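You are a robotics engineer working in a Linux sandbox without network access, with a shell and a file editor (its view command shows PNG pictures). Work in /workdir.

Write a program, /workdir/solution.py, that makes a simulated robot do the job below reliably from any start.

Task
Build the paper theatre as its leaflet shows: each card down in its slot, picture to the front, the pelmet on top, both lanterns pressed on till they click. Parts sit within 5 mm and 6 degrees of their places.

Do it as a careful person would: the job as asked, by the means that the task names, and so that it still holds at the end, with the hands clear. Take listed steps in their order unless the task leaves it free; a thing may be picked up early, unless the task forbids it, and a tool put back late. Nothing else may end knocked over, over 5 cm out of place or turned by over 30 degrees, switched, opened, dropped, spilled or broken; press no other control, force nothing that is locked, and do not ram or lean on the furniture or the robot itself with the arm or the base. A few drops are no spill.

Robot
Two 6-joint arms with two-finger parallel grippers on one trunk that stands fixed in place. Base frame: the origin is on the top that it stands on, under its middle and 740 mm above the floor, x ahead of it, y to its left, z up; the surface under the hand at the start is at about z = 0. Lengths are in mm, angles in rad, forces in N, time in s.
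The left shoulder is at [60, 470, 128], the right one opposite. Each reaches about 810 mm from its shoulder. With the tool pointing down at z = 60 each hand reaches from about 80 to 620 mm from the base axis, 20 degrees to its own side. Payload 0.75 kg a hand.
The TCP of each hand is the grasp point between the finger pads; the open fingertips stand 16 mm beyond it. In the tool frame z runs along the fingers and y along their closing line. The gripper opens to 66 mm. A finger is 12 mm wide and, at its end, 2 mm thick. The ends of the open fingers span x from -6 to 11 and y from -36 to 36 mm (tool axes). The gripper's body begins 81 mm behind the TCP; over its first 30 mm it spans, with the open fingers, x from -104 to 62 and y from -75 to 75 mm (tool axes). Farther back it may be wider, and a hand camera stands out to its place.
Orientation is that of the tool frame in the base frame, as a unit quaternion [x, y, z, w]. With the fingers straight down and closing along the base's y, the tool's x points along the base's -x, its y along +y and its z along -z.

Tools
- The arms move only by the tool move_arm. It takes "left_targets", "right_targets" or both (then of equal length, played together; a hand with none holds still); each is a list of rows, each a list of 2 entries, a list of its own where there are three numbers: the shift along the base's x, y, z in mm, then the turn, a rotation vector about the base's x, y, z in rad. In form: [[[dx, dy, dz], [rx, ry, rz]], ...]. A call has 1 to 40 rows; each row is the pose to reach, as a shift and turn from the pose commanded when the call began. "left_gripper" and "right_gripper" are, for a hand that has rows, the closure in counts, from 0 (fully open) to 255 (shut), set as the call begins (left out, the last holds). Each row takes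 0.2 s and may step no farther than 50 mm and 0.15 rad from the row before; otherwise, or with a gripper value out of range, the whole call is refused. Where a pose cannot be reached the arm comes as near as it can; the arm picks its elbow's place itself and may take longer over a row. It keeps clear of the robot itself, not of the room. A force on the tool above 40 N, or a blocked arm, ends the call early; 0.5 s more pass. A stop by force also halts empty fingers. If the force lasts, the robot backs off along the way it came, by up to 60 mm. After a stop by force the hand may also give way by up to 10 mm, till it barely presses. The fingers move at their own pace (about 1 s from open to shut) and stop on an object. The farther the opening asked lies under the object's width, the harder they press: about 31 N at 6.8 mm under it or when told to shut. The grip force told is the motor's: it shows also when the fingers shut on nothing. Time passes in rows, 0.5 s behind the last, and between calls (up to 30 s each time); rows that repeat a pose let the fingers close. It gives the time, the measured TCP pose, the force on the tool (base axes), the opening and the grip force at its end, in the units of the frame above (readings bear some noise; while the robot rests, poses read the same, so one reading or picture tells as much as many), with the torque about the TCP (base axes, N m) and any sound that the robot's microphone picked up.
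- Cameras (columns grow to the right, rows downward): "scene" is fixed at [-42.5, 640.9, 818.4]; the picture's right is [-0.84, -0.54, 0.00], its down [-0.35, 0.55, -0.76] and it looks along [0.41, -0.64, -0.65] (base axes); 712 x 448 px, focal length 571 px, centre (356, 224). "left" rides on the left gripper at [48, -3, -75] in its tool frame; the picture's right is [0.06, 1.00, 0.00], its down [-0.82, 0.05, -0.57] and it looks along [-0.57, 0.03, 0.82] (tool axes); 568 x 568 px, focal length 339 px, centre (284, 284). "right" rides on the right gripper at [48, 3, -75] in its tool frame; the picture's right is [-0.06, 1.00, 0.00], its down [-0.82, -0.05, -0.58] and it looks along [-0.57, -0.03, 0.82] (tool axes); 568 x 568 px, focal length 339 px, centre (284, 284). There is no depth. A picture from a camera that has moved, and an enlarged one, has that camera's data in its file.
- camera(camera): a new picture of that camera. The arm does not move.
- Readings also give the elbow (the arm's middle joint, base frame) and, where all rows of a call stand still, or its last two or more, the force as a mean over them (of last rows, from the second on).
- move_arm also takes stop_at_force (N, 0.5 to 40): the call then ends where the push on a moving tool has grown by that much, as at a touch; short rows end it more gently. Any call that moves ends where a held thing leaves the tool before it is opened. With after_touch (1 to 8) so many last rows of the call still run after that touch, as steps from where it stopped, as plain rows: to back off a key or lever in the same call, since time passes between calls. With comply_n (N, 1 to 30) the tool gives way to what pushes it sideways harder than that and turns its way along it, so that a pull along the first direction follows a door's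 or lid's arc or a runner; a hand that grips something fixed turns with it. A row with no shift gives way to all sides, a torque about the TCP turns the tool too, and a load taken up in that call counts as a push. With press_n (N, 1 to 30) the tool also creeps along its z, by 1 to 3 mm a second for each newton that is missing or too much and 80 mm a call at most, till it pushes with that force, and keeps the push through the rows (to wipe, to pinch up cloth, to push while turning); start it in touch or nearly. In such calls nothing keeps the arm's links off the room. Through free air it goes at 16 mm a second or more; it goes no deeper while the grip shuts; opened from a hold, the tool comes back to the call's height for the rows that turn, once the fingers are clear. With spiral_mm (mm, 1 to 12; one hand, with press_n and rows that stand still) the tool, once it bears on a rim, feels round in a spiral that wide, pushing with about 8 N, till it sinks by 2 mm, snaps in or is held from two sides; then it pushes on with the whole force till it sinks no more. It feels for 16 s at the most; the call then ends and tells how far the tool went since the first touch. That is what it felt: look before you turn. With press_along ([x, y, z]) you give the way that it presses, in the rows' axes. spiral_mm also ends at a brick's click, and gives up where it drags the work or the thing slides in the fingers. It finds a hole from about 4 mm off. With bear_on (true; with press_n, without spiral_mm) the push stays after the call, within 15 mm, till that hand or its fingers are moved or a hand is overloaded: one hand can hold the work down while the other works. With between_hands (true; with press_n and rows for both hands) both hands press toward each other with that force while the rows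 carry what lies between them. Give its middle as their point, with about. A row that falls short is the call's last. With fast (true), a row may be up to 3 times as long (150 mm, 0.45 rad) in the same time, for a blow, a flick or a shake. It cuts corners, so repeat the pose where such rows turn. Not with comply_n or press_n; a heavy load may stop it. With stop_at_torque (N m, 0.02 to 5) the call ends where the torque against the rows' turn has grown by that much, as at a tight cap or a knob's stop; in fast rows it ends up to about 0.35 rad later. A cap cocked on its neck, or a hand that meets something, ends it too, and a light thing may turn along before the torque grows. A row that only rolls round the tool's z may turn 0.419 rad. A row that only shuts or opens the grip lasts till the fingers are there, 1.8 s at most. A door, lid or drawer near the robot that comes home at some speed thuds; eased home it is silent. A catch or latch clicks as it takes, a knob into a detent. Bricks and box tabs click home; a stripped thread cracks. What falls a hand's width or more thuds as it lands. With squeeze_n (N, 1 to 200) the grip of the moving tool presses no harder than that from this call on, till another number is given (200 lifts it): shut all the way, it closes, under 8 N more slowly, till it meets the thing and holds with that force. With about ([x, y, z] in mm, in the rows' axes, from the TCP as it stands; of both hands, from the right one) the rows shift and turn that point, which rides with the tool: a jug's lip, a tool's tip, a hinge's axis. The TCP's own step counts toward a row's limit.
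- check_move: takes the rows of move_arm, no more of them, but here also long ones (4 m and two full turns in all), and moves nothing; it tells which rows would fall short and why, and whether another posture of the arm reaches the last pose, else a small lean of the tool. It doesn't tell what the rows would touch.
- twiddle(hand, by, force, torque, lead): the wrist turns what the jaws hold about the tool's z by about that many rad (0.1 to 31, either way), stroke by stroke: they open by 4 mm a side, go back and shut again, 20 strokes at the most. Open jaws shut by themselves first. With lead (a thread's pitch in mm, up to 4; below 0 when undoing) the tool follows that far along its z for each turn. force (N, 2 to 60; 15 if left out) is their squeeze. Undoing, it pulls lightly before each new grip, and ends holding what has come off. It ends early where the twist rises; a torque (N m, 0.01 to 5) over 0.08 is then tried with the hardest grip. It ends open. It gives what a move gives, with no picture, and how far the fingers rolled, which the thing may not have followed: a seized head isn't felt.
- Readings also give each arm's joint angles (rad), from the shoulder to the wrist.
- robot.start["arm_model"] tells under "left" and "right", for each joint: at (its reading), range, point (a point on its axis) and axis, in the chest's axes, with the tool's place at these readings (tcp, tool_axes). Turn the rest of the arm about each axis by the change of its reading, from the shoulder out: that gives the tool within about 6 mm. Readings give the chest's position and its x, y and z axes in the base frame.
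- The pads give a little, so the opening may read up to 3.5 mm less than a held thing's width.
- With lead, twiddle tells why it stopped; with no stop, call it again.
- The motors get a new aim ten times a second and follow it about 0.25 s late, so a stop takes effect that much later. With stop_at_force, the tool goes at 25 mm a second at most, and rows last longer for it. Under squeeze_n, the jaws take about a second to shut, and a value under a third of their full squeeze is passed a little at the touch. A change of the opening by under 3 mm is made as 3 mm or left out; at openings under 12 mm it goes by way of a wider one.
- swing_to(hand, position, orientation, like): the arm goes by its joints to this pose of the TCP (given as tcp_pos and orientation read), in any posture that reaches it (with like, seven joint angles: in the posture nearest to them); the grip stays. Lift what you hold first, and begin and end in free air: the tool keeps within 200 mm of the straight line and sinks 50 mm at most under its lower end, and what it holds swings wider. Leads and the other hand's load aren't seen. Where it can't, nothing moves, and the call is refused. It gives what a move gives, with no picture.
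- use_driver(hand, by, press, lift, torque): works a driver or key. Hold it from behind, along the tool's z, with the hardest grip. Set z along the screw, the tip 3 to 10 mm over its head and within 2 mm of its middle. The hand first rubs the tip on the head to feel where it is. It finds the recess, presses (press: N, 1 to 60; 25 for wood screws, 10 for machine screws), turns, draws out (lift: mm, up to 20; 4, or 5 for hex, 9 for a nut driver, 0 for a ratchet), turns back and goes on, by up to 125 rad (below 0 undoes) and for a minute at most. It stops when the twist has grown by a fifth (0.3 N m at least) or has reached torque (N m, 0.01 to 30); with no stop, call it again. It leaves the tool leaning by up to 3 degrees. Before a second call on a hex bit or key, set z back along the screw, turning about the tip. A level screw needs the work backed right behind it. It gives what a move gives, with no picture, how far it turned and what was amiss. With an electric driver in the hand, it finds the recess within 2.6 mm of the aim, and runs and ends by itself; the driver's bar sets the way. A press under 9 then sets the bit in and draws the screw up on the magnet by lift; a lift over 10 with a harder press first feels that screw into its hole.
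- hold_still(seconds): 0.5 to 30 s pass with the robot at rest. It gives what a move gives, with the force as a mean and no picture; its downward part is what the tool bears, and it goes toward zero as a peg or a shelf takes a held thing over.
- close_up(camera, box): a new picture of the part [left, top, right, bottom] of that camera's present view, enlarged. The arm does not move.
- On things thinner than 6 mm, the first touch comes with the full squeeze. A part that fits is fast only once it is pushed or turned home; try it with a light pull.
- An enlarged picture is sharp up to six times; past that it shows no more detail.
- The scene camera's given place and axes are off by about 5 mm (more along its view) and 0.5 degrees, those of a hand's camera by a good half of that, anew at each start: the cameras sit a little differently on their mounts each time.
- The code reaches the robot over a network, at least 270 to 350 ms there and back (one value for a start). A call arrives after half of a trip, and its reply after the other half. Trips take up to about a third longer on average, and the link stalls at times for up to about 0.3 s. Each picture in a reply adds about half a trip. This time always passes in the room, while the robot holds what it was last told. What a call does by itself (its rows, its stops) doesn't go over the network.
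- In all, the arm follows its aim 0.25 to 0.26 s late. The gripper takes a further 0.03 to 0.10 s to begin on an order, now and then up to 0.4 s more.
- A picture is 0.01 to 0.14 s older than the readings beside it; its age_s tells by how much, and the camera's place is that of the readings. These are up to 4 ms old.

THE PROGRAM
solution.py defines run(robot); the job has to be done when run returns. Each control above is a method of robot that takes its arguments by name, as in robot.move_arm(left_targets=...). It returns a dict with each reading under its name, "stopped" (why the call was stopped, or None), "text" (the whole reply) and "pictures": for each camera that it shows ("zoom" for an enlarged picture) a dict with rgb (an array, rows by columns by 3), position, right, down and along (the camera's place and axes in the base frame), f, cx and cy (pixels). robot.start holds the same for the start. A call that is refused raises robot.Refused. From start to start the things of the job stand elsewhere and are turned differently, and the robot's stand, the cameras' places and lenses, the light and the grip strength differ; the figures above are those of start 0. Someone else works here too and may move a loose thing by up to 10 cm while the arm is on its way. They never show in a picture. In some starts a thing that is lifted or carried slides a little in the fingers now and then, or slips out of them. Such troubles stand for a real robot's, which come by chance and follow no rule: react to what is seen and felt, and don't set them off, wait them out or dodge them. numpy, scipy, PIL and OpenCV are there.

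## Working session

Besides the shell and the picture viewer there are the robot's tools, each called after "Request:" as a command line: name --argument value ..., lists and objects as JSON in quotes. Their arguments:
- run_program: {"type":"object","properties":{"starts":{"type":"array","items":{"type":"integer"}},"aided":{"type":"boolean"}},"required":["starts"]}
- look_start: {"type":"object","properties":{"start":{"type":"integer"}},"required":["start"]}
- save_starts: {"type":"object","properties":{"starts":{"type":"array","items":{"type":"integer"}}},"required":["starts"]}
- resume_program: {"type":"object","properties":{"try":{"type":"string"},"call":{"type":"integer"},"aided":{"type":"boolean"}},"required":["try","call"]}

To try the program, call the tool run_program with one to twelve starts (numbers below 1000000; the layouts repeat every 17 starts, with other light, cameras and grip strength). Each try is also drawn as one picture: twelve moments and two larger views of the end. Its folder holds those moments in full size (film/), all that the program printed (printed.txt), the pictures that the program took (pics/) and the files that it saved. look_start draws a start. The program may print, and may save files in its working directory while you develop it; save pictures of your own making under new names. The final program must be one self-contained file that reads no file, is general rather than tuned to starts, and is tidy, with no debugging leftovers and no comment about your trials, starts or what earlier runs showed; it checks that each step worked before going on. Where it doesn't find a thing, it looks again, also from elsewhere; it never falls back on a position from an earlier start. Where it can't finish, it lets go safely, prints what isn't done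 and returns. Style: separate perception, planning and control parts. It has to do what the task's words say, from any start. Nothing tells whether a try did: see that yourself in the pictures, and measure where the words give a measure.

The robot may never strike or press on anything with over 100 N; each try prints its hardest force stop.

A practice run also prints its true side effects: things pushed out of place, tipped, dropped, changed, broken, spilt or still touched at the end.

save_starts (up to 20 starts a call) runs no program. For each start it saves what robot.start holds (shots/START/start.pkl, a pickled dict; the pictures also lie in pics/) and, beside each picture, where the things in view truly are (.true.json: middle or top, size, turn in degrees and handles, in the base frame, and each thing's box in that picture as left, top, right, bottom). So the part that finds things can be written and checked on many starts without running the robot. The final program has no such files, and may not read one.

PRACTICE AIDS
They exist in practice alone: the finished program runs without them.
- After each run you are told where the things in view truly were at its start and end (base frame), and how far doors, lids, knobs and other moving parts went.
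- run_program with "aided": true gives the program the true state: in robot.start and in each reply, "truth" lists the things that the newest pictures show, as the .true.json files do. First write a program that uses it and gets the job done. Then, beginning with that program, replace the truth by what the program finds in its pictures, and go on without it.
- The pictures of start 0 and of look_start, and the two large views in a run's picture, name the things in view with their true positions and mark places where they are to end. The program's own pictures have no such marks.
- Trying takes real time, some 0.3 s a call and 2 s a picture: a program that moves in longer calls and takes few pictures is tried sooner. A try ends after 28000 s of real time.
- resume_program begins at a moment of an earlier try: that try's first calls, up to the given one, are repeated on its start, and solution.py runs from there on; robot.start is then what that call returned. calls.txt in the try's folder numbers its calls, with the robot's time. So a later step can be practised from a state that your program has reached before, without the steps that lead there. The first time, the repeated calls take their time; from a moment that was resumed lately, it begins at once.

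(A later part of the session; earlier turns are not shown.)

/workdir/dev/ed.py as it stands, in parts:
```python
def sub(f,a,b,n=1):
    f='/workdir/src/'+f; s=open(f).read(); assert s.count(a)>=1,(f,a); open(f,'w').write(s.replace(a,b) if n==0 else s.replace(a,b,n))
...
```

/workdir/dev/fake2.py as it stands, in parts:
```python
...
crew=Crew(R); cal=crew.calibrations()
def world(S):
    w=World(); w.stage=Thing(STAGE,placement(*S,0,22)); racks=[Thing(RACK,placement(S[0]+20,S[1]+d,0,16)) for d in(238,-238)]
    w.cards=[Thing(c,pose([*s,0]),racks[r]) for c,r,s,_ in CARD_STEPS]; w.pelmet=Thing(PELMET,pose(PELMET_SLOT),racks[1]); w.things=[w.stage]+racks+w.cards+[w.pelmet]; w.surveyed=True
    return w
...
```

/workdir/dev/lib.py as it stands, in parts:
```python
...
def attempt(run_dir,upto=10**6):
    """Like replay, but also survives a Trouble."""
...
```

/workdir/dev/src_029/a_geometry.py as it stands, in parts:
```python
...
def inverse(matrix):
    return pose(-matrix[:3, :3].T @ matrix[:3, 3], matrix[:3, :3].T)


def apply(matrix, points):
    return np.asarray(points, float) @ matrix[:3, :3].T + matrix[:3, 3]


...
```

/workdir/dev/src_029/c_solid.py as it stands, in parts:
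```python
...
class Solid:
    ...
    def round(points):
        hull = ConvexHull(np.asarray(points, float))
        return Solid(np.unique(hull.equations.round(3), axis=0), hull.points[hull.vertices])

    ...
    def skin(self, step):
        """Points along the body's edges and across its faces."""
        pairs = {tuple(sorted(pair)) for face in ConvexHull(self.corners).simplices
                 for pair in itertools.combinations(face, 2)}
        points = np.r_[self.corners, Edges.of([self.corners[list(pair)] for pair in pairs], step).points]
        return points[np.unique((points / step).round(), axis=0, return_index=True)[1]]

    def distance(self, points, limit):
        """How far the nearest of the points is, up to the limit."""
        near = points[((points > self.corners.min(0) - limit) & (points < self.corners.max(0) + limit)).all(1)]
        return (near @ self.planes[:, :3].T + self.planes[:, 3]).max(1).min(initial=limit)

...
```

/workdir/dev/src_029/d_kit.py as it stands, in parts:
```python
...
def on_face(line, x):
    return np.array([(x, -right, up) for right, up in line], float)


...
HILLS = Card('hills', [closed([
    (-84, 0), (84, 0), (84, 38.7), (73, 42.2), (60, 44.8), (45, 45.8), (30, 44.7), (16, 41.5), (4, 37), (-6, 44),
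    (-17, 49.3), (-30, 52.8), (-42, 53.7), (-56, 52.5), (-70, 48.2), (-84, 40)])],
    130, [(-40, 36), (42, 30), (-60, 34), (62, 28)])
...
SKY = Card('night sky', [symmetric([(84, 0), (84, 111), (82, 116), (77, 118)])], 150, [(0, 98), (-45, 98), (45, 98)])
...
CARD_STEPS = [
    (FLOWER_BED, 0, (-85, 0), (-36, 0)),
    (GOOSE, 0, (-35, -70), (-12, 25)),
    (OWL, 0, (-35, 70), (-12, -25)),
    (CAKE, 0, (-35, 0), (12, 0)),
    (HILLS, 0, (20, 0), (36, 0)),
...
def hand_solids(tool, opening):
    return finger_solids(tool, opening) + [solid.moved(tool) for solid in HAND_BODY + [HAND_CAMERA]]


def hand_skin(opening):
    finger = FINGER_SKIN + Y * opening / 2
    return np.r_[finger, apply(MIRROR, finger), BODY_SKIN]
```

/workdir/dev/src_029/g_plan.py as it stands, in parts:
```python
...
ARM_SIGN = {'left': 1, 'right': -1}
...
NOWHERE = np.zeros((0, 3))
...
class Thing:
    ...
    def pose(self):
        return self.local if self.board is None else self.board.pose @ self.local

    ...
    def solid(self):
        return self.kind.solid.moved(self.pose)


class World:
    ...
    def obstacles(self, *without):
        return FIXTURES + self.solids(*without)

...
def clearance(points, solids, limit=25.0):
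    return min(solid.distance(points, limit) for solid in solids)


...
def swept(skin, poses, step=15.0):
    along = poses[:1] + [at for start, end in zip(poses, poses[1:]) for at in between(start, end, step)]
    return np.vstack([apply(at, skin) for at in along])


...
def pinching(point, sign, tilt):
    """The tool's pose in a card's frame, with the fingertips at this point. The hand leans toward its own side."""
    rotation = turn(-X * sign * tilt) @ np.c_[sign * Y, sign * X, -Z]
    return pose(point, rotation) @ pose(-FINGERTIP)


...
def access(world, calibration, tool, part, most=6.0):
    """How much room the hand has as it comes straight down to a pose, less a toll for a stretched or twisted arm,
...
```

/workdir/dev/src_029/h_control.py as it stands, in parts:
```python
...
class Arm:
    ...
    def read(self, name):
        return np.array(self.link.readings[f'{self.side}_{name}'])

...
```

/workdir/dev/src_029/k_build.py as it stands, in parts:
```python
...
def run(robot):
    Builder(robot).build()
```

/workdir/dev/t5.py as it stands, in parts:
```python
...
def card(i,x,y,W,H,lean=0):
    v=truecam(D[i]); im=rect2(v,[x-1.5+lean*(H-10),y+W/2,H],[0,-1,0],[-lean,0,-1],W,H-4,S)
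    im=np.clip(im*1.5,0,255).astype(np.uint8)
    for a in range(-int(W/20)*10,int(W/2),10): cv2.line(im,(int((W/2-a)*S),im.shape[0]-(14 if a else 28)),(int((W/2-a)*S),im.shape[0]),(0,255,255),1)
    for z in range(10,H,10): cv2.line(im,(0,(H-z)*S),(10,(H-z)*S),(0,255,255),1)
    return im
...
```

View /workdir/view/a.png

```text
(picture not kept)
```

```bash
cd /workdir && awk '/plan hills/{f=1} /plan fir/{f=0} f' runs/029_start21/notes.txt | cut -c1-100 | head -40; echo; awk '/plan hills/{f=1} /plan fir/{f=0} f' runs/029_start24/notes.txt | cut -c1-100 | tail -n +10
```

```text
[322] plan hills right tilt 24.00 124.50
[326]     lower [-1.65 -1.17 28.18] 0.00 [2.4 1.7 5.8]
[327]     lower [-1.04 -0.78 22.63] 0.00 [2.4 1.8 5.9]
[328]     lower [-1.25  0.33 16.61] 0.00 [-0.5  0.1  5.1]
[329]     lower [-0.86  0.02 10.18] 0.00 [0.4 3.7 6.1]
[330]     lower [0.66 0.34 7.23] 0.00 [0.2 2.1 7.4]
[331]     lower [3.99 1.28 7.01] 5.40 [ 5.6  6.2 12.4]
[332]     lower [5.83 1.71 6.59] 10.60 [ 7.5 10.2 15.3]
[333]     lower [5.45 2.32 6.55] 16.18 [ 8.7  8.2 17.8]
[333] FAULT something is in the way of taking the hills 
[338]   stage [-0.36 -0.61  0.12 -0.2   0.18 -0.11] 1.00 257
[340] again hills 0.90
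[340] plan hills right tilt 24.00 124.50
[344]     lower [-2.07 -0.55 28.92] 0.00 [1.4 2.8 6.1]
[345]     lower [-1.71 -0.55 23.29] 0.00 [1.4 1.1 6.2]
[346]     lower [-1.98 -0.46 17.56] 0.00 [2.4 1.4 6.4]
[347]     lower [-1.43  0.14 11.43] 0.00 [1.2 2.9 6.2]
[348]     lower [-0.61  1.05  7.24] 1.43 [ 0.5  5.4 10.8]
[349]     lower [-0.12  2.07  7.3 ] 7.11 [ 1.8  5.8 14.7]
[350]     lower [0.39 2.9  7.36] 12.79 [-3.6 -1.7 12.6]
[350] FAULT something is in the way of taking the hills 
[355]   stage [ 0.24  0.25  0.2  -0.18  0.11 -0.01] 0.99 255
[357] again hills 0.89
[357] plan hills right tilt 24.00 124.50
[361]     lower [-0.51 -0.05 27.67] 0.00 [2.1 1.9 5.9]
[362]     lower [-0.45  0.16 23.2 ] 0.00 [1.7 1.7 6.4]
[363]     lower [-0.71 -0.25 15.4 ] 0.00 [-1.2 -0.7  4.8]
[364]     lower [-0.42 -0.05 11.23] 0.00 [1.4 2.  6.2]
[365]     lower [-0.25 -0.27  5.09] 0.00 [0.8 1.1 6.9]
[366]     lower [0.92 0.54 4.34] 4.87 [ 0.2 -1.1 11.3]
[367]     lower [1.93 0.86 3.36] 9.23 [-1.1 -1.1 14. ]
[368]     lower [3.07 0.67 1.74] 11.97 [ 2.2 -0.7 17. ]
[369] gripped 2.60 [-2.6  -0.77 -1.77 -0.72  0.25  0.93]
[372]   plane [-0.5  -0.14 -0.06] 0.57 346
[374]   stage [-0.39 -0.44  0.47 -0.21  0.19 -0.02] 1.00 277
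[376]   stage [ 0.06 -0.22  0.05  0.01  0.02  0.11] 1.00 110
[377]   held [-0.54 -0.9   1.16 -0.04  0.16  0.03] 0.96
[378]     trim [ 1.62  0.97 -1.83  0.27 -0.24 -0.31]
[379]     trim [ 1.08  1.84 -1.07  0.29 -0.15 -0.61]
[380]     trim [-0.43  3.21 -0.52  0.31 -0.16 -0.45]

[279]     lower [ 0.17 -0.62  1.36] 0.00 [ 1.8 -1.2  8. ]
[280]     lower [ 1.47 -0.88  0.83] 1.83 [0.2 0.1 8.7]
[281]     lower [ 2.34 -0.99  0.62] 3.46 [ 2.8 -1.5 10.4]
[282] gripped 2.50 [-2.46  1.13 -0.53  0.7   0.46  1.29]
[285]   plane [ 0.63  0.2  -0.34] 0.54 298
[286]   stage [ 0.54 -0.56  0.11  0.02  0.06  0.03] 0.98 233
[288]   stage [-0.1   0.81 -0.01 -0.1  -0.01  0.11] 0.97 105
[289]   held [-1.35  1.05 -0.45  0.3   0.23 -0.03] 0.97
[290]     trim [ 1.26  0.43 -2.44  0.2  -0.12  0.19]
[291]     trim [ 0.2  -0.65 -0.43  0.05 -0.13  0.19]
[292]     lower [0.88 0.71 5.94] 0.00 [ 1.3 -1.4  6.7]
[293]     lower [ 2.47 -0.83  6.34] 6.26 [ 3.3 -3.2 13.2]
[294]     stroke [ 1.51 -2.    1.64]
[295]     stroke [-1.39  0.75  1.13]
[296]     stroke [-0.96  0.57  0.39]
[297]     stroke [ 0.17 -1.11 -0.17]
[298]     stroke [ 0.3  -1.51 -0.  ]
[299]     stroke [-1.22 -1.19 -0.88]
[302]   plane [ 1.26 -0.21  0.14] 0.55 262
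[303]   stage [-0.26  0.64  0.21  0.05  0.07  0.09] 0.99 232
[305]   stage [ 0.2   0.77  0.02 -0.09 -0.    0.01] 0.96 127
[306]   held [-1.42  5.09 -4.19  6.81  0.26 -0.01] 0.99
[307]     trim [ 0.98 -1.95 -1.11 -0.59 -0.16  0.37]
[308]     trim [-0.78 -2.86 -1.45 -0.51 -0.09  0.35]
[309]     trim [-0.78 -2.96 -1.55 -0.51 -0.09  0.35]
[310]     trim [-0.71 -2.62 -1.62 -0.41 -0.03  0.25]
[311]     trim [ 1.14 -1.42 -1.73 -0.42 -0.03  0.25]
[312]     trim [ 1.18 -1.32 -2.05 -0.26 -0.03  0.26]
[313]     trim [ 0.04 -2.09 -2.36 -0.23 -0.01  0.34]
[314]     lower [ 1.7   0.88 11.23] 0.00 [  8.1 -11.3   0.5]
[315]     lower [1.39 0.98 8.55] 0.00 [ 6.2 -9.2  2.5]
[316]     lower [1.93 0.27 7.13] 0.00 [ 5.2 -8.3  4.8]
[317]     lower [ 2.71 -1.84  7.63] 0.00 [ 6.1 -6.9  7.8]
[318]     lower [ 3.91 -3.28  7.33] 5.55 [ 5.4 -7.4 12.1]
[319]     lower [ 4.53 -4.36  7.64] 11.71 [ 5.9 -6.5 14.1]
[320]     stroke [ 1.54 -4.85  3.09]
[321]     stroke [-0.49 -2.6   3.09]
[322]     stroke [-0.62 -2.27  2.9 ]
[323]     stroke [ 0.69 -3.04  2.56]
[324]     stroke [ 0.46 -3.34  2.63]
[325]     stroke [-0.51 -3.33  3.24]
[328]   plane [ 1.23 -0.46 -0.09] 0.56 244
[329]   stage [ 0.1  -0.31 -0.12  0.01  0.05 -0.06] 0.99 228
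[331]   stage [ 0.17  0.92 -0.01 -0.14  0.04  0.1 ] 0.96 142
[332]   held [-1.24  2.51 -2.24  3.45  0.26  0.01] 0.98
[333]     trim [ 0.94 -1.18 -2.43 -0.5   0.12  0.17]
[334]     trim [-0.23 -2.02 -1.55 -0.47  0.09  0.1 ]
[335]     lower [1.81 1.21 6.38] 0.00 [ 1.5 -0.4  5.7]
[336]     lower [ 2.59 -0.47  6.17] 5.65 [ 2.4 -1.  11.4]
[337]     lower [ 3.9  -2.06  6.48] 11.81 [ 3.  -1.5 15.7]
[338]     stroke [ 2.79 -2.63  1.81]
[339]     stroke [ 0.89 -1.41  2.16]
[340]     stroke [ 0.62 -1.21  1.99]
[341]     stroke [ 2.51 -1.64  1.57]
[342]     stroke [ 1.6  -2.    1.76]
[343]     stroke [-0.56 -1.73  1.92]
[346]   plane [ 1.13 -0.26  0.14] 0.62 235
[347]   stage [-0.29  0.32  0.13  0.02  0.05  0.09] 0.98 228
[349]   stage [ 0.64  0.83 -0.   -0.13 -0.02  0.1 ] 0.93 164
[350]   held [-1.44  1.52 -1.04  1.99  0.3  -0.01] 0.99
[351]     trim [ 0.84 -1.63 -3.07 -0.15  0.24  0.07]
[352]     trim [ 1.38 -2.42 -0.97 -0.32 -0.09  0.1 ]
[353]     trim [-0.17 -3.82 -0.97 -0.32 -0.1   0.1 ]
[354]     lower [-0.72  2.5   5.08] 0.00 [ 1.9 -2.7  6.9]
[355]     lower [-0.66  0.78  3.71] 4.46 [ 0.2 -1.6  9. ]
[356]     lower [-0.87  0.94 -3.18] 0.00 [ 1.2 -2.2  6.6]
[357]     lower [-1.15  0.88  0.77] 0.00 [-2.1  2.2  7.8]
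[358]   held [ 0.48 -0.35  0.77  0.24  0.14 -0.06] 0.82
[358]   home [-0.61  0.58  2.04  0.02  0.36 -0.27]
[361] placed hills [-0.19  0.57  0.76  0.04  1.73 -0.05] 0.99
[361]   home [-0.19  0.57  0.76  0.04  1.73 -0.05]
```

```bash
cd /workdir && sed -n 1,215p src/g_plan.py; sed -n 1,45p src/c_solid.py
```

```text
# ======================================================================================================
# Planning: where things are, how to take them and where to look from
# ======================================================================================================

ARM_SIGN = {'left': 1, 'right': -1}
FULL_OPENING = 66.0
HOVER = 4.0             # between a part and its place, before it goes in
HEADROOM = 20.0         # between a travelling hand and the tallest thing
ELBOW_ROOM = 555.0      # how far to either side an elbow may go, for the sake of the walls
STRETCHED = 0.7         # an elbow's angle under which friction alone reads as nearly a force that stops the arm
FIELD = 0.8             # the tangent of half a hand camera's field of view
NOWHERE = np.zeros((0, 3))
TRUNK = Solid.round(np.r_[ring(40, 0), ring(40, 900)][::4])
TABLE = Solid.round(box([-500, 1000], [-1000, 1000], [-50, 0]))
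WALLS = [Solid.round(box([-500, 1000], [sign * 640, sign * 700], [0, 900])) for sign in (1, -1)]
ARM_BASES = [Solid.round(np.vstack(rings)[::4] + [60, sign * 470, 0]) for sign in (1, -1)
             for rings in ((ring(105, 0), ring(105, 10), ring(62, 82)), (ring(50, 82), ring(50, 160)))]
FIXTURES = [TRUNK, TABLE] + WALLS + ARM_BASES


class Trouble(Exception):
    """A step could not be done."""


@dataclass(eq=False)
class Thing:
    """A board on the table, or a part and the board that it stands on."""
    kind: object
    local: np.ndarray
    board: object = None

    @property
    def pose(self):
        return self.local if self.board is None else self.board.pose @ self.local

    @property
    def solid(self):
        return self.kind.solid.moved(self.pose)


class World:
    def __init__(self):
        self.stage, self.cards, self.pelmet, self.things, self.surveyed = None, [], None, [], False

    def floors_at(self, point):
        """The heights of what a lantern with its middle here may rest on: a board, the table or, at an edge, either."""
        boards = [thing for thing in self.things if isinstance(thing.kind, Board)]
        outside = [(board.kind.height, board.solid.distance(np.r_[point[:2], 8][None], 10)) for board in boards]
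        return {height for height, by in outside if by < 6} | ({0.0} if all(by > 2 for _, by in outside) else set())

    def solids(self, *without):
        return [thing.solid for thing in self.things if thing not in without]

    def obstacles(self, *without):
        return FIXTURES + self.solids(*without)

    def ceiling(self):
        tallest = max(card.height for card, *_ in CARD_STEPS) + STAGE_TOP
        return max([tallest] + [solid.corners[:, 2].max() for solid in self.solids()]) + HEADROOM


def clearance(points, solids, limit=25.0):
    return min(solid.distance(points, limit) for solid in solids)


def between(start, end, step):
    """Poses along the straight way, without the first."""
    way = gap(start, end)
    count = max(1, int(np.ceil(max(np.linalg.norm(way[:3]), 300 * np.linalg.norm(way[3:])) / step)))
    return [nudged(start, way * i / count) for i in range(1, count + 1)]


def swept(skin, poses, step=15.0):
    along = poses[:1] + [at for start, end in zip(poses, poses[1:]) for at in between(start, end, step)]
    return np.vstack([apply(at, skin) for at in along])


def raised(tool, ceiling):
    """The tool's pose, straight up from this one, at which the whole hand is over the ceiling."""
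    return shifted(tool, Z * max(0.0, ceiling - apply(tool, FINGERTIP)[2] + 10))


def elbow_span(calibration, joints):
    return abs(calibration.chain.walk(joints)[1][2, 1])


def posture(calibration, tool):
    """The joint angles for a tool pose, or None. The elbow is up and bent, the wrist bent and off the waist's axis."""
    wrist = apply(tool, [0, 0, -200]) - calibration.chain.points[0]
    waist = np.arctan2(wrist[1], wrist[0])
    roll = (waist - np.arctan2(-tool[1, 0], -tool[0, 0]) + np.pi) % (2 * np.pi) - np.pi
    mirror = np.sign(calibration.chain.axes[0, 2])
    joints = calibration.joints(tool, np.array([mirror * waist, 0, 1.6, 0, 1.4, mirror * np.clip(roll, -2.8, 2.8)]))
    if joints is None or joints[2] < 0.55 or joints[4] < 0.3 or abs(joints[3]) > 1.6 or np.hypot(*wrist[:2]) < 70:
        return None
    limits = calibration.chain.limits
    within = (joints > limits[:, 0] + 0.12).all() and (joints < limits[:, 1] - 0.12).all()
    return joints if within and elbow_span(calibration, joints) < ELBOW_ROOM else None


def arm_points(calibration, joints):
    """A sparse cloud over the hand and along the arm's links."""
    _, places, _ = calibration.chain.walk(joints)
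    links = np.r_[np.linspace(places[1], places[2], 5), np.linspace(places[2], places[4], 8)]
    return np.r_[links, apply(calibration.tool(joints), hand_skin(FULL_OPENING)[::12])]


def apart(points, others):
    return cdist(points, others).min(initial=np.inf) > 65


def straight(calibration, joints, tools, step):
    """The joint angles that take the tool through these poses in straight lines."""
    path = []
    for start, end in zip([calibration.tool(joints)] + tools, tools):
        for tool in between(start, end, step):
            joints = calibration.joints(tool, joints)
            if joints is None:
                raise Trouble('an arm cannot reach that far')
            path.append(joints)
    return path


def route(world, calibration, start, goal):
    """The joint angles that take an empty hand from one posture to another, over everything where it has to."""
    obstacles, skin = world.obstacles(), hand_skin(FULL_OPENING)
    ends = [calibration.tool(start), calibration.tool(goal)]
    room = min([25] + [clearance(apply(tool, skin), obstacles, 35) - 8 for tool in ends])
    span = max(ELBOW_ROOM, elbow_span(calibration, start)) + 8
    ceilings = [0] * world.surveyed + [world.ceiling() + extra for extra in (0, 30, 70)]
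    for by_hub, ceiling in itertools.product((False, True), ceilings):
        try:
            up, down = [[joints] + straight(calibration, joints, [raised(tool, ceiling)], 40)
                        for joints, tool in zip((start, goal), ends)]
        except Trouble:
            continue
        halfway = (up[-1] + down[-1]) / 2
        stops = [up[-1]] + [np.r_[min(halfway[0], 0.9), -0.1, 1.6, 0, 1.6, halfway[5]]] * by_hub + [down[-1]]
        across = [joints for first, last in zip(stops, stops[1:])
                  for joints in np.linspace(first, last, int(np.abs(first - last).max() / 0.11) + 3)]
        path = up + across + down[::-1]
        if (clearance(swept(skin, [calibration.tool(joints) for joints in across], 30), obstacles) >= max(room, 12)
                and max(elbow_span(calibration, joints) for joints in path) < span):
            return [joints for before, joints in zip(path, path[1:]) if np.abs(joints - before).max() > 1e-4] or [goal]
    raise Trouble('an arm has no clear way')


def looking(calibration, target, azimuth_deg, elevation_deg, distance, lift_deg=0.0, roll_deg=0.0):
    """The tool pose whose camera sees the target from the front, or from this far round to the left of it."""
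    azimuth, elevation, lift, roll = np.radians([azimuth_deg, elevation_deg, lift_deg, roll_deg])
    along = np.array([np.cos(azimuth) * np.cos(elevation), -np.sin(azimuth) * np.cos(elevation), -np.sin(elevation)])
    right = unit(np.cross(Z, along))
    rotation = np.c_[right, np.cross(along, right), along] @ turn(Z * roll) @ turn(-X * lift)
    return pose(target - along * distance, rotation) @ inverse(calibration.mount)


def free_posture(world, calibration, tool):
    """The joint angles for a pose at which the hand and arm are well clear of everything, or None."""
    hand = apply(tool, hand_skin(FULL_OPENING))
    lowest = 60 if world.surveyed else world.ceiling()
    if hand[:, 0].min() < -70 or hand[:, 2].min() < lowest or clearance(hand, world.obstacles(), 35) < 35:
        return None
    joints = posture(calibration, tool)
    if joints is None or joints[2] < STRETCHED or abs(joints[5]) > 2.4:
        return None
    if posture(calibration, raised(tool, world.ceiling())) is None:
        return None
    return joints if TRUNK.distance(arm_points(calibration, joints)[:13], 60) >= 60 else None


def vantages(world, calibration, edges, solids, avoid=NOWHERE, framing=NOWHERE, elevations=(22, 34, 48),
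             azimuths=range(-70, 71, 14), clear=0.85):
    """Postures from which these edges are seen well, the best first. The arm keeps clear of the points to avoid,
    and the picture takes in the points to frame."""
    target, ranked = (edges.points.min(0) + edges.points.max(0)) / 2, []
    for azimuth, elevation, distance in itertools.product(azimuths, elevations, (190, 240, 300, 370, 450)):
        eye = (looking(calibration, target, azimuth, elevation, distance) @ calibration.mount)[:3, 3]
        merit = edges.seen_from(eye, solids + [TRUNK]).mean() - (azimuth / 90) ** 2 - distance / 1500 - elevation / 250
        ranked += [(merit - abs(roll) / 1500, azimuth, elevation, distance, roll) for roll in (0, -55, 55)]
    for _, azimuth, elevation, distance, roll in sorted(ranked, reverse=True):
        tool = looking(calibration, target, azimuth, elevation, distance, 8, roll)
        camera = tool @ calibration.mount
        framed = apply(inverse(camera), framing)
        if (edges.seen_from(camera[:3, 3], finger_solids(tool, FULL_OPENING)).mean() < clear
                or (np.abs(framed[:, :2]) > FIELD * framed[:, 2:]).any()):
            continue
        joints = free_posture(world, calibration, tool)
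        if joints is not None and apart(arm_points(calibration, joints), avoid):
            yield joints


def survey_postures(world, calibration, sign, stage):
    """Postures that see the stage from near by, each as unlike the earlier ones as may be."""
    options = []
    for azimuth, elevation, roll in itertools.product((20, 45, 65, 80, 95, 110), (33, 43, 55, 70), (0, -40, 40)):
        tools = (looking(calibration, stage[:3, 3], sign * azimuth, elevation, distance, 10, roll)
                 for distance in (260, 300, 340, 390, 440))
        postures = (free_posture(world, calibration, tool) for tool in tools)
        options += itertools.islice((joints for joints in postures if joints is not None), 1)
    chosen = [np.mean(options, axis=0)]
    while options:
        novelty = cdist(options, chosen).min(1)
        chosen.append(options.pop(novelty.argmax() if len(chosen) > 1 else novelty.argmin()))
        yield chosen[-1]


def pinching(point, sign, tilt):
    """The tool's pose in a card's frame, with the fingertips at this point. The hand leans toward its own side."""
    rotation = turn(-X * sign * tilt) @ np.c_[sign * Y, sign * X, -Z]
    return pose(point, rotation) @ pose(-FINGERTIP)


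@dataclass
class Transfer:
    """How a part goes from where it stands to its place."""
@dataclass
class Solid:
    """A convex body."""
    planes: np.ndarray
    corners: np.ndarray

    @staticmethod
    def round(points):
        hull = ConvexHull(np.asarray(points, float))
        return Solid(np.unique(hull.equations.round(3), axis=0), hull.points[hull.vertices])

    def moved(self, matrix):
        return Solid(self.planes @ inverse(matrix), apply(matrix, self.corners))

    def skin(self, step):
        """Points along the body's edges and across its faces."""
        pairs = {tuple(sorted(pair)) for face in ConvexHull(self.corners).simplices
                 for pair in itertools.combinations(face, 2)}
        points = np.r_[self.corners, Edges.of([self.corners[list(pair)] for pair in pairs], step).points]
        return points[np.unique((points / step).round(), axis=0, return_index=True)[1]]

    def distance(self, points, limit):
        """How far the nearest of the points is, up to the limit."""
        near = points[((points > self.corners.min(0) - limit) & (points < self.corners.max(0) + limit)).all(1)]
        return (near @ self.planes[:, :3].T + self.planes[:, 3]).max(1).min(initial=limit)

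    def hides(self, eye, points, margin):
        """Whether the body, grown by the margin, stands between the eye and each point."""
        room = margin - self.planes[:, :3] @ eye - self.planes[:, 3]
        rate = (points - eye) @ self.planes[:, :3].T
        crossing = room / np.where(np.abs(rate) < 1e-9, 1e-9, rate)
        enters = np.where(rate < 0, crossing, 0).max(1)
        leaves = np.where(rate >= 0, crossing, 1).min(1)
        return np.maximum(enters, 0) < np.minimum(leaves, 1)


def box(x, y, z):
    return np.array(list(itertools.product(x, y, z)), float)


PAINT, GREEN, HUE = range(3)    # the tones of a picture: its darkest channel, its green, and green against red


@dataclass
class Edges:
```

```bash
cd /workdir && sed -n 215,313p src/g_plan.py; cat > /tmp/t3.py <<'EOF'
exec(open('/workdir/dev/lib.py').read())
import re
def at(run,n):
    b=attempt(run,n); c=b.crew
    for side,arm in c.arms.items():
        if arm.opening<20:
            names=['f1','f2','rail','back','wrist','cam']
            for th in c.world.things:
                sk=th.solid.skin(2)
                d=[s.distance(sk,30) for s in hand_solids(arm.tool,arm.opening)]
                if min(d)<15:
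                    i=int(np.argmin(d)); s=hand_solids(arm.tool,arm.opening)[i]; dd=(sk@s.planes[:,:3].T+s.planes[:,3]).max(1)
                    print(run[-2:],n,side,th.kind.name,dict(zip(names,np.round(d,1))),'tool pt',apply(inverse(arm.tool),sk[dd.argmin()]))
at('runs/029_start21',331)
at('runs/029_start24',281)
EOF
python3 /tmp/t3.py | grep -v Stopped; awk '/plan hills/{f=1} /plan fir/{f=0} f' runs/029_start23/notes.txt | cut -c1-100 | head -26
```

```text
    """How a part goes from where it stands to its place."""
    side: str
    hold: np.ndarray     # the part's pose in the tool's frame
    start: np.ndarray    # the part's pose as it is taken
    height: float = 0.0          # of the part's frame while it is carried
    taking: np.ndarray = None    # clouds of where the arm passes as it takes the part, and as it places it
    placing: np.ndarray = None

    def tool(self, where):
        return where @ inverse(self.hold)

    def aloft(self, where):
        return self.tool(shifted(where, Z * (self.height - where[2, 3])))


def access(world, calibration, tool, part, most=6.0):
    """How much room the hand has as it comes straight down to a pose, less a toll for a stretched or twisted arm,
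    and the arm's postures there and above. None if it is out of reach."""
    path, postures = [tool, raised(tool, world.ceiling())], []
    for at in path:
        postures.append(posture(calibration, at))
        if postures[-1] is None:
            return None
    room = clearance(swept(hand_skin(part.kind.opening), path), world.obstacles(part), most)
    return room - 4 * max(0.0, 1.0 - min(joints[2] for joints in postures)) - 0.2 * abs(postures[0][5]), postures


def plan_transfer(world, calibrations, part, goal):
    """The arm, grip, tilt and carrying height that leave the most room."""
    kind, ranked = part.kind, []
    for (side, calibration), (rank, point), tilt in itertools.product(calibrations.items(), enumerate(kind.grips), kind.tilts):
        grip = pinching(point, ARM_SIGN[side], tilt)
        placing = access(world, calibration, goal @ grip, part)
        for start in (part.pose @ pose(rotation=turn(Z * yaw)) for yaw in kind.yaws if placing):
            taking = access(world, calibration, start @ grip, part)
            if taking:
                merit = min(taking[0], placing[0]) + 0.1 * taking[0] - 3.6 * tilt - 0.3 * rank
                ranked.append((merit, Transfer(side, inverse(grip), start), taking[1], placing[1]))
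    tallest = max(thing.solid.corners[:, 2].max() for thing in world.things if world.stage in (thing, thing.board))
    for _, transfer, taking, placing in sorted(ranked, key=lambda entry: -entry[0]):
        calibration = calibrations[transfer.side]
        load = np.r_[hand_skin(kind.opening)[::3], apply(transfer.hold, kind.skin)]
        for transfer.height in np.arange(tallest + TAB_DEPTH + 22, world.ceiling() + 45, 10):
            way = [transfer.aloft(transfer.start), transfer.aloft(goal)]
            if clearance(swept(load, way), world.obstacles(part)) >= 18:
                break
        aloft = [posture(calibration, tool) for tool in way]
        if all(joints is not None for joints in aloft):
            transfer.taking = np.vstack([arm_points(calibration, joints) for joints in taking + aloft[:1]])
            transfer.placing = np.vstack([arm_points(calibration, joints) for joints in placing + aloft[1:]])
            return transfer
    raise Trouble(f'neither arm can take the {kind.name} to its place')


def upright(where):
    return where[2, 2] > 0.9


def clearings(world, part, room):
    """Spots on the table before the stage that have this much room."""
    spots = [apply(world.stage.pose, [x, y, -STAGE_TOP]) for x in (-125, -165) for y in (-40, -100, 0, 60, 150)]
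    others = [solid for solid in world.obstacles(part) if solid is not TABLE]
    return [spot for spot in spots if clearance(np.array([spot + 10 * Z]), others, room) >= room]


def lying_grip(lean_deg, flip):
    """The tool's pose in the frame of a lying lantern, with the hand leaning toward its cap."""
    rotation = turn(Y * np.radians(lean_deg)) @ np.c_[flip * Z, -flip * Y, X]
    return pose(Z * 7 + 3.5 * rotation[:, 2], rotation) @ pose(-FINGERTIP)


def plan_righting(world, calibrations, part):
    """How to take a lying lantern and the pose to set it down in: steep enough to fall on its base, or else
    lying again, where the hand can lean toward its cap."""
    obstacles = world.obstacles(part)

    def ease(side, tool):
        """Above zero where the hand can come down to this pose."""
        if clearance(apply(tool, BODY_SKIN), obstacles) < 10:
            return -1.0
        reached = access(world, calibrations[side], shifted(tool, Z * 3), part, 3)
        return reached[0] - 0.3 / reached[1][0][4] if reached else -1.0

    sides = sorted(calibrations, key=lambda side: -ARM_SIGN[side] * part.pose[1, 3])
    grips = [(lean, side, lying_grip(lean, flip)) for side in sides for lean in (45, 35, 25, 15, 0, -15, -30) for flip in (1, -1)]
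    grips = [(lean, side, grip) for lean, side, grip in grips if ease(side, part.pose @ grip) > 0]
    ways = [(min(lean + tilt, 90), side, grip) for lean, side, grip in grips for tilt in (50, 40) if lean + tilt > 62]
    ways += [(0, side, grip) for lean, side, grip in sorted(grips, key=lambda entry: abs(entry[0]))]
    for rise, side, grip in ways:
        ranked = []
        for spot, heading in itertools.product(clearings(world, part, 40)[:3], LANTERN.yaws):
            goal = resting(*spot[:2], 0.0, heading) @ pose(Z * 7, turn(-Y * np.radians(rise))) @ pose(-Z * 7)
            goal = shifted(goal, -Z * apply(goal, LANTERN.body)[:, 2].min())
            tools = [goal @ grip] if rise else [goal @ grip, goal @ lying_grip(35, -1)]
            ranked.append((min(ease(side, tool) for tool in tools), goal))
        merit, goal = max(ranked, key=lambda entry: entry[0], default=(0, None))
        if merit > 0:
            return Transfer(side, inverse(grip), part.pose), goal
    raise Trouble('a lantern lies out of reach')
21 331 right hills {'f1': np.float64(2.5), 'f2': np.float64(9.1), 'rail': np.float64(30.0), 'back': np.float64(30.0), 'wrist': np.float64(30.0), 'cam': np.float64(30.0)} tool pt [-3.98  4.83 10.69]
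21 331 right night sky {'f1': np.float64(30.0), 'f2': np.float64(27.8), 'rail': np.float64(1.6), 'back': np.float64(30.0), 'wrist': np.float64(27.6), 'cam': np.float64(30.0)} tool pt [  7.79 -60.92 -72.37]
24 281 left hills {'f1': np.float64(9.2), 'f2': np.float64(2.6), 'rail': np.float64(30.0), 'back': np.float64(30.0), 'wrist': np.float64(30.0), 'cam': np.float64(30.0)} tool pt [ 7.26 -4.54 12.09]
24 281 left night sky {'f1': np.float64(27.1), 'f2': np.float64(30.0), 'rail': np.float64(-0.3), 'back': np.float64(30.0), 'wrist': np.float64(25.7), 'cam': np.float64(30.0)} tool pt [  9.96  63.18 -74.26]
[344] plan hills right tilt 24.00 124.50
[347]     lower [-0.54  0.33 29.64] 0.00 [4.3 4.  5.1]
[348]     lower [-0.83  0.1  23.76] 0.00 [3.4 4.4 6.5]
[349]     lower [-0.98  0.35 17.19] 0.00 [2.5 3.8 6.5]
[350]     lower [-1.22  0.32 11.29] 0.00 [2.4 3.9 6. ]
[351]     lower [0.55 1.16 7.2 ] 0.00 [3.1 5.1 7.4]
[352]     lower [3.39 1.62 6.55] 5.08 [ 5.3  7.7 11. ]
[353]     lower [5.34 1.96 5.9 ] 10.16 [ 8.7 12.3 15.9]
[354]     lower [4.4  1.27 5.26] 15.25 [10.  11.2 17.3]
[354] FAULT something is in the way of taking the hills 
[359]   stage [-4.96 -1.82  0.58 -0.19  0.15  0.04] 1.00 241
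[361] again hills 1.00
[361] plan hills right tilt 24.00 124.50
[365]     lower [-1.07 -0.19 29.47] 0.00 [2.8 3.7 5.8]
[366]     lower [-1.15  0.18 23.39] 0.00 [2.5 4.  5.7]
[367]     lower [-1.38  0.14 18.41] 0.00 [1.2 4.2 6.1]
[368]     lower [-0.88  0.79 11.72] 0.00 [1.5 2.9 6.2]
[369]     lower [-1.12 -0.29  5.44] 0.00 [0.9 3.6 6.9]
[370]     lower [-0.45  0.4   2.24] 0.00 [-0.8  0.5  7.2]
[371]     lower [-0.59  0.95  0.94] 1.94 [-0.3  2.7  8.3]
[372]     lower [-1.05  0.54 -1.75] 0.00 [0.4 3.5 7.1]
[373] gripped 2.30 [-0.65 -0.51  3.   -0.13  0.25 -0.76]
[376]   plane [-0.4  -0.37 -0.57] 0.53 315
[378]   stage [ 0.02  0.5   0.36 -0.1   0.08 -0.08] 0.99 262
[380]   stage [ 0.63 -0.73 -0.12  0.05  0.04  0.28] 0.99 105
[381]   held [-1.13  1.85  2.98  3.17  0.32  0.26] 0.96
```

```bash
cd /workdir && cat dev/fake3.py; cat dev/ed.py; cat dev/devtail.py
```

```text
"""Dry run of all the errands' plans with perfect arms"""
exec(open('/workdir/dev/fake2.py').read().split("if __name__")[0])
for S in ((299,-160),(299,-110),(299,-60),(249,-60),(249,-110),(249,-160)):
    w=world(S); crew.world=w; print(S)
    for peg in PEGS: w.things.append(Thing(LANTERN,pose([*peg,0]),w.stage))
    for p,place,E in [(p,[*st_[3],0],CardErrand) for p,st_ in zip(w.cards,CARD_STEPS)]+[(w.pelmet,PELMET_PLACE,PelmetErrand)]:
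        t0=time.time()
        try:
            e=E(crew,p,pose(place)); t=e.transfer; c=cal[t.side]
            room=[access(w,c,t.tool(x),p,12)[0] for x in (p.pose,e.goal)]
            eye=e.viewer.calibration.camera(e.post)[:3,3]-e.goal[:3,3]
            print(f'   {p.kind.name:14s}{t.side:6s}',describe(t.tool(e.goal)),'h',t.height,'room',np.array(room).round(1),'eye',eye.round(),'%.1f'%(time.time()-t0))
        except Trouble as x: print('   TROUBLE',p.kind.name,x)
        p.board,p.local=w.stage,pose(place)
def sub(f,a,b,n=1):
    f='/workdir/src/'+f; s=open(f).read(); assert s.count(a)>=1,(f,a); open(f,'w').write(s.replace(a,b) if n==0 else s.replace(a,b,n))
def block(f,start,end,new):
    f='/workdir/src/'+f; s=open(f).read(); a=s.index(start); b=s.index(end,a) if end else len(s); open(f,'w').write(s[:a]+new+s[b:])


# ---------------------------------------------------------------- development wrapper
import pickle as _pickle, traceback as _traceback
np.set_printoptions(precision=2, suppress=True, linewidth=200)
_LOG, _NOTES = [], []
_RESUME = globals().get('_RESUME')
_HOOK = '_after' in globals()


def note(*words):
    _NOTES.append(f'[{len(_LOG)}] ' + ' '.join(f'{w:.2f}' if isinstance(w, (float, np.floating)) else str(w) for w in words))


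def _strip(reply):
    reply = dict(reply)
    if reply.get('pictures'):
        reply['pictures'] = {k: {**p, 'rgb': cv2.imencode('.png', p['rgb'])[1]} for k, p in reply['pictures'].items()}
    return reply


def _dress(reply):
    reply = dict(reply)
    if reply.get('pictures'):
        reply['pictures'] = {k: {**p, 'rgb': cv2.imdecode(p['rgb'], 1)} for k, p in reply['pictures'].items()}
    return reply


class _EndOfLog(BaseException):
    pass


class _Recorder:
    def __init__(self, robot, resume=None):
        self._robot, self._old = robot, []
        self.Refused = robot.Refused if robot else _EndOfLog
        if resume:
            start, log = _pickle.load(open(resume[0] + '/log.pkl', 'rb'))
            self.start, self._old = _dress(start), log[:resume[1]]
        else:
            self.start = robot.start

    def __getattr__(self, name):
        def call(**arguments):
            if len(_LOG) < len(self._old):
                entry = self._old[len(_LOG)]
                assert entry[0] == name, (len(_LOG), entry[0], name)
                for key in ('left_targets', 'right_targets'):
                    assert (key in arguments) == (key in entry[1]), (len(_LOG), key)
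                    if key in arguments and np.abs(np.array(arguments[key][-1]) - entry[1][key][-1]).max() > 0.3:
                        note('REPLAY DIFFERS', np.ravel(np.array(arguments[key][-1]) - entry[1][key][-1]))
                _LOG.append(entry)
                return _dress(entry[2])
            if self._robot is None or globals().pop('_HOOK', None):
                raise _EndOfLog()
            reply = getattr(self._robot, name)(**arguments)
            _LOG.append((name, arguments, _strip(reply)))
            return reply
        return call


_run = run


def run(robot):
    recorder = _Recorder(robot, _RESUME)
    try:
        try:
            _run(recorder)
        except _EndOfLog as end:
            frames = {frame.f_code.co_name: frame.f_locals for frame, _ in _traceback.walk_tb(end.__traceback__)}
            _after((frames.get('build') or frames['_build'])['self'], frames)
    except BaseException:
        print(_traceback.format_exc()[-700:])
    finally:
        _pickle.dump((_strip(recorder.start), _LOG), open('log.pkl', 'wb'))
        open('notes.txt', 'w').write('\n'.join(_NOTES) + '\n')
```

```bash
cd /workdir && sed -i 's/self.Refused = robot.Refused if robot else _EndOfLog/self.Refused = robot.Refused if robot else ZeroDivisionError/' dev/devtail.py && cat > /tmp/e1.py <<'EOF'
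exec(open('/workdir/dev/ed.py').read())
sub('g_plan.py',"""    room = clearance(swept(hand_skin(part.kind.opening), path), world.obstacles(part), most)
""","""    room = min(clearance(swept(hand_skin(part.kind.opening), path), world.obstacles(part), most),
               clearance(world.card_points(part), hand_solids(tool, part.kind.opening), most))
""")
sub('g_plan.py',"""    def ceiling(self):""","""    def card_points(self, *without):
        \"\"\"A cloud over the cards, which are too thin to be met by one over the hand.\"\"\"
        cards = [thing for thing in self.cards if thing in self.things and thing not in without]
        return np.vstack([NOWHERE] + [apply(card.pose, card.kind.skin) for card in cards])

    def ceiling(self):""")
EOF
python3 /tmp/e1.py; cat > /tmp/t4.py <<'EOF'
exec(open('/workdir/dev/fake2.py').read().split("if __name__")[0])
HILLS.grips=on_face([(-42,42),(-42,37),(45,34),(-60,39),(62,33),(-72,35),(73,31),(-20,38),(-30,41)],0)
for S in ((299,-160),(299,-110),(299,-60),(249,-60),(249,-110),(249,-160)):
    w=world(S); crew.world=w; print(S)
    for p,st_ in zip(w.cards,CARD_STEPS):
        place=pose([*st_[3],0]); goal=w.stage.pose@place
        if p.kind in (HILLS,SKY):
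            rows=[]
            for side,c in cal.items():
                for g in p.kind.grips:
                    for t in np.radians(range(0,57,4)):
                        grip=pinching(g,ARM_SIGN[side],t)
                        a=[access(w,c,x@grip,p,12) for x in (p.pose,goal)]
                        if all(a):
                            rm=[min(clearance(swept(hand_skin(14),[x@grip]),w.obstacles(p),12),clearance(w.card_points(p),hand_solids(x@grip,14),12)) for x in (p.pose,goal)]
                            rows.append((min(rm),side[0],-g[1],g[2],round(np.degrees(t)),np.round(rm,1),[round(min(j[2] for j in x[1]),2) for x in a]))
            best={}
            for r in rows:
                k=r[1:4]
                if r[0]>3 and k not in best: best[k]=r
            print(' ',p.kind.name,' | '.join(f'{r[1]}({r[2]:.0f},{r[3]:.0f}) t{r[4]} {r[5]} e{r[6][0]:.2f}/{r[6][1]:.2f}' for r in best.values()))
        p.board,p.local=w.stage,place
EOF
time python3 /tmp/t4.py
```

```text
(299, -160)
  hills l(-42,42) t32 [ 6. 12.] e1.74/0.55 | l(-42,37) t40 [ 3.8 12. ] e1.85/0.89 | l(-60,39) t28 [11.7 12. ] e1.74/0.57 | l(-72,35) t28 [12. 12.] e1.77/0.71 | l(-30,41) t56 [ 5. 12.] e2.00/1.19 | r(62,33) t8 [ 3.7 12. ] e0.55/1.72 | r(73,31) t8 [ 3.3 12. ] e0.68/1.75
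  night sky l(-0,98) t48 [12. 12.] e1.62/0.64 | l(-45,98) t36 [12. 12.] e1.58/0.62 | r(-0,98) t36 [12. 12.] e0.67/1.83 | r(-45,98) t48 [12. 12.] e0.71/1.87 | r(45,98) t24 [12. 12.] e0.60/1.78
(299, -110)
  hills l(-42,42) t24 [ 6.1 12. ] e1.76/0.74 | l(-42,37) t40 [ 3.8 12. ] e1.95/1.20 | l(-60,39) t16 [ 9.4 12. ] e1.71/0.56 | l(-72,35) t16 [ 8.8 12. ] e1.74/0.70 | l(-30,41) t56 [ 5. 12.] e2.09/1.43 | r(62,33) t24 [6.2 7.7] e0.74/1.78 | r(73,31) t20 [6.9 6.2] e0.68/1.76
  night sky l(-0,98) t36 [12. 12.] e1.59/0.67 | l(-45,98) t24 [12. 12.] e1.55/0.61 | l(45,98) t48 [12. 12.] e1.63/0.70 | r(-0,98) t48 [12. 12.] e0.65/1.86 | r(45,98) t36 [12. 12.] e0.62/1.82
(299, -60)
  hills l(-42,42) t12 [ 8.4 12. ] e1.74/0.73 | l(-42,37) t12 [ 3.5 12. ] e1.74/0.73 | l(-60,39) t4 [10. 12.] e1.71/0.58 | l(-72,35) t4 [ 6.9 12. ] e1.73/0.71 | l(-30,41) t12 [ 5.8 12. ] e1.72/0.61
  night sky l(-0,98) t24 [12. 12.] e1.56/0.67 | l(-45,98) t12 [12. 12.] e1.53/0.60 | l(45,98) t36 [12. 12.] e1.60/0.73 | r(45,98) t48 [12. 12.] e0.60/1.85
(249, -60)
  hills l(-42,42) t4 [12. 12.] e1.80/0.69 | l(-42,37) t4 [ 7. 12.] e1.80/0.69 | l(-60,39) t0 [11. 12.] e1.81/0.72 | l(-72,35) t0 [ 7. 12.] e1.84/0.83 | l(-20,38) t8 [5.7 6.1] e1.78/0.61 | l(-30,41) t8 [ 8.9 12. ] e1.81/0.73
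  night sky l(-0,98) t16 [12. 12.] e1.64/0.62 | l(-45,98) t4 [12. 12.] e1.62/0.58 | l(45,98) t28 [12. 12.] e1.68/0.69 | r(-0,98) t52 [12. 12.] e0.64/1.93 | r(45,98) t40 [12. 12.] e0.64/1.90
(249, -110)
  hills l(-42,42) t16 [ 7.3 12. ] e1.81/0.67 | l(-42,37) t40 [ 3.8 12. ] e2.09/1.35 | l(-60,39) t12 [ 9.2 12. ] e1.80/0.69 | l(-72,35) t8 [ 7.1 12. ] e1.79/0.64 | l(-30,41) t56 [ 5. 12.] e2.24/1.58 | r(62,33) t16 [ 4.2 12. ] e0.68/1.82 | r(73,31) t12 [ 4.1 12. ] e0.61/1.80
  night sky l(-0,98) t28 [12. 12.] e1.66/0.63 | l(-45,98) t16 [12. 12.] e1.63/0.55 | l(45,98) t40 [12. 12.] e1.70/0.68 | r(-0,98) t40 [12. 12.] e0.70/1.91 | r(-45,98) t52 [12. 12.] e0.70/1.95 | r(45,98) t28 [12. 12.] e0.64/1.87
(249, -160)
  hills l(-42,42) t28 [ 5.9 12. ] e1.83/0.67 | l(-42,37) t40 [ 3.8 12. ] e1.99/1.08 | l(-60,39) t24 [10.7 12. ] e1.82/0.69 | l(-72,35) t20 [10.3 12. ] e1.80/0.63 | r(62,33) t4 [ 4.2 12. ] e0.69/1.82 | r(73,31) t8 [ 3.3 12. ] e0.93/1.88
  night sky l(-0,98) t40 [12. 12.] e1.69/0.62 | l(-45,98) t28 [12. 12.] e1.65/0.56 | l(45,98) t52 [12. 12.] e1.72/0.61 | r(-0,98) t28 [12. 12.] e0.70/1.88 | r(-45,98) t36 [12. 12.] e0.56/1.87 | r(45,98) t16 [12. 12.] e0.63/1.84
real	0m45.246s
user	0m43.298s
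sys	0m0.153s
```

```bash
cd /workdir && cat > /tmp/px.py <<'EOF'
import glob,re,sys,numpy as np
np.set_printoptions(precision=2,suppress=True,linewidth=200)
rows={}
num=lambda t:[float(x) for x in re.findall(r'-?\d+\.?\d*',t)]
for d in sorted(glob.glob(f'runs/{sys.argv[1]}_start*')):
    L=[re.match(r'\[(\d+)\]\s+(.*)',l) for l in open(d+'/notes.txt')]; L=[(int(m[1]),m[2]) for m in L if m]
    name=None;st=None
    for i,(n,t) in enumerate(L):
        if t.startswith('plan '): w=t.split(); name=' '.join(w[1:w.index('tilt')]); st=None; att=0
        if t.startswith('plane'): st=dict(plane=num(t),lower=[],stage=[],strokes=0); att+=1
        elif st is not None:
            if t.startswith('stage'): st['stage'].append(num(t))
            if t.startswith('held') and 'held' not in st: st['held']=num(t)
            elif t.startswith('held'): st['held2']=num(t)
            if t.startswith('lower'): st['lower'].append(num(t))
            if t.startswith('stroke'): st['strokes']+=1
            if t.startswith('home') and 'home' not in st:
                st['home']=num(t)
                if st['home'][2]<4: rows.setdefault(name,[]).append((st['held'][0],st['lower'][-1][0],st['stage'][-1][0],st['held'][1],st['lower'][-1][1],st['held'][5],st['home'][5]-st['held2'][5],st['strokes'],att))
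A=[]
for k,r in rows.items():
    r=np.array(r); A.append(r); print(f'{k:20s} held dx',r[:,0].round(1),' in-slot x',r[:,1].round(1))
A=np.vstack(A); print(np.corrcoef(A[:,:3].T)); print(A.mean(0),A.std(0))
print('fit',np.linalg.lstsq(np.c_[A[:,0],A[:,2],np.ones(len(A))],A[:,1],rcond=None)[0])
print('yaw fit',np.polyfit(A[:,5],A[:,6],1))
EOF
python3 /tmp/px.py 029 | cut -c1-260
```

```text
flower bed left      held dx [-0.8 -0.3 -1.4 -0.4]  in-slot x [ 0.4  0.3 -0.7 -1. ]
goose right          held dx [-0.5 -0.8 -0.6 -0.6 -0.7]  in-slot x [-0.4 -0.5 -0.2 -0.3  0.4]
owl left             held dx [-0.9 -1.1 -1.  -1.2 -1.2]  in-slot x [ 1.7 -0.8 -1.2 -3.6 -0.4]
cake left            held dx [-0.4 -0.2 -0.4 -0.5 -0.4]  in-slot x [-0.1 -0.6  1.5 -0.9 -0.2]
hills left           held dx [-0.2 -0.9 -0.9 -0.3 -1.4]  in-slot x [ 0.4  0.2  2.6 -0.  -1.2]
fir tree right       held dx [0.8 0.5 1.  0.6 0.9 0.5 0.7 0.5 0.5 0.4 0.4 0.5 0.8 0.7]  in-slot x [ 1.   1.2  1.6  0.3  1.3  0.4  0.9 -0.3  1.5  1.   0.3  1.3  1.2  0.8]
blossom tree right   held dx [ 0.1  0.1  0.2 -0.2  0.4 -0.2  0.1 -0.4  0.1 -0.5 -0.  -0.5 -0.2 -0. ]  in-slot x [-0.3  0.3  0.6  0.3 -0.4 -0.   0.6  0.3  0.3  0.7  0.8  0.7  0.6  0.6]
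night sky left       held dx [0.6 0.  0.7 0.6]  in-slot x [0.  0.5 0.1 0.5]
left curtain right   held dx [-0.1  0.2  0.4 -0.8  0.3 -0.8]  in-slot x [0.  0.8 0.4 0.2 0.3 0.4]
right curtain right  held dx [-0.3 -0.3 -0.8 -0.2 -0.6 -0.3]  in-slot x [ 0.6 -3.8 -1.2  1.1  1.   0. ]
flower bed right     held dx [-0.5 -0.6 -0.8]  in-slot x [-0.1 -1.1 -0. ]
owl right            held dx [-0.6 -1. ]  in-slot x [ 0.6 -0.1]
cake right           held dx [-0.1 -0.4]  in-slot x [-0.4 -5.2]
hills right          held dx [-0.5 -1.1]  in-slot x [-2.7 -0.6]
night sky right      held dx [0.7 0.9]  in-slot x [-1.8 -0.4]
goose left           held dx [-0.7 -0.6]  in-slot x [-2.3 -0.4]
[[ 1.    0.33  0.13]
 [ 0.33  1.   -0.01]
 [ 0.13 -0.01  1.  ]]
[-0.2  -0.01  0.32 -0.55 -0.47  0.06  0.02  0.85  1.31] [0.6  1.19 0.79 1.22 1.5  0.14 0.18 1.67 0.87]
fit [ 0.67 -0.08  0.15]
yaw fit [-0.1   0.02]
```

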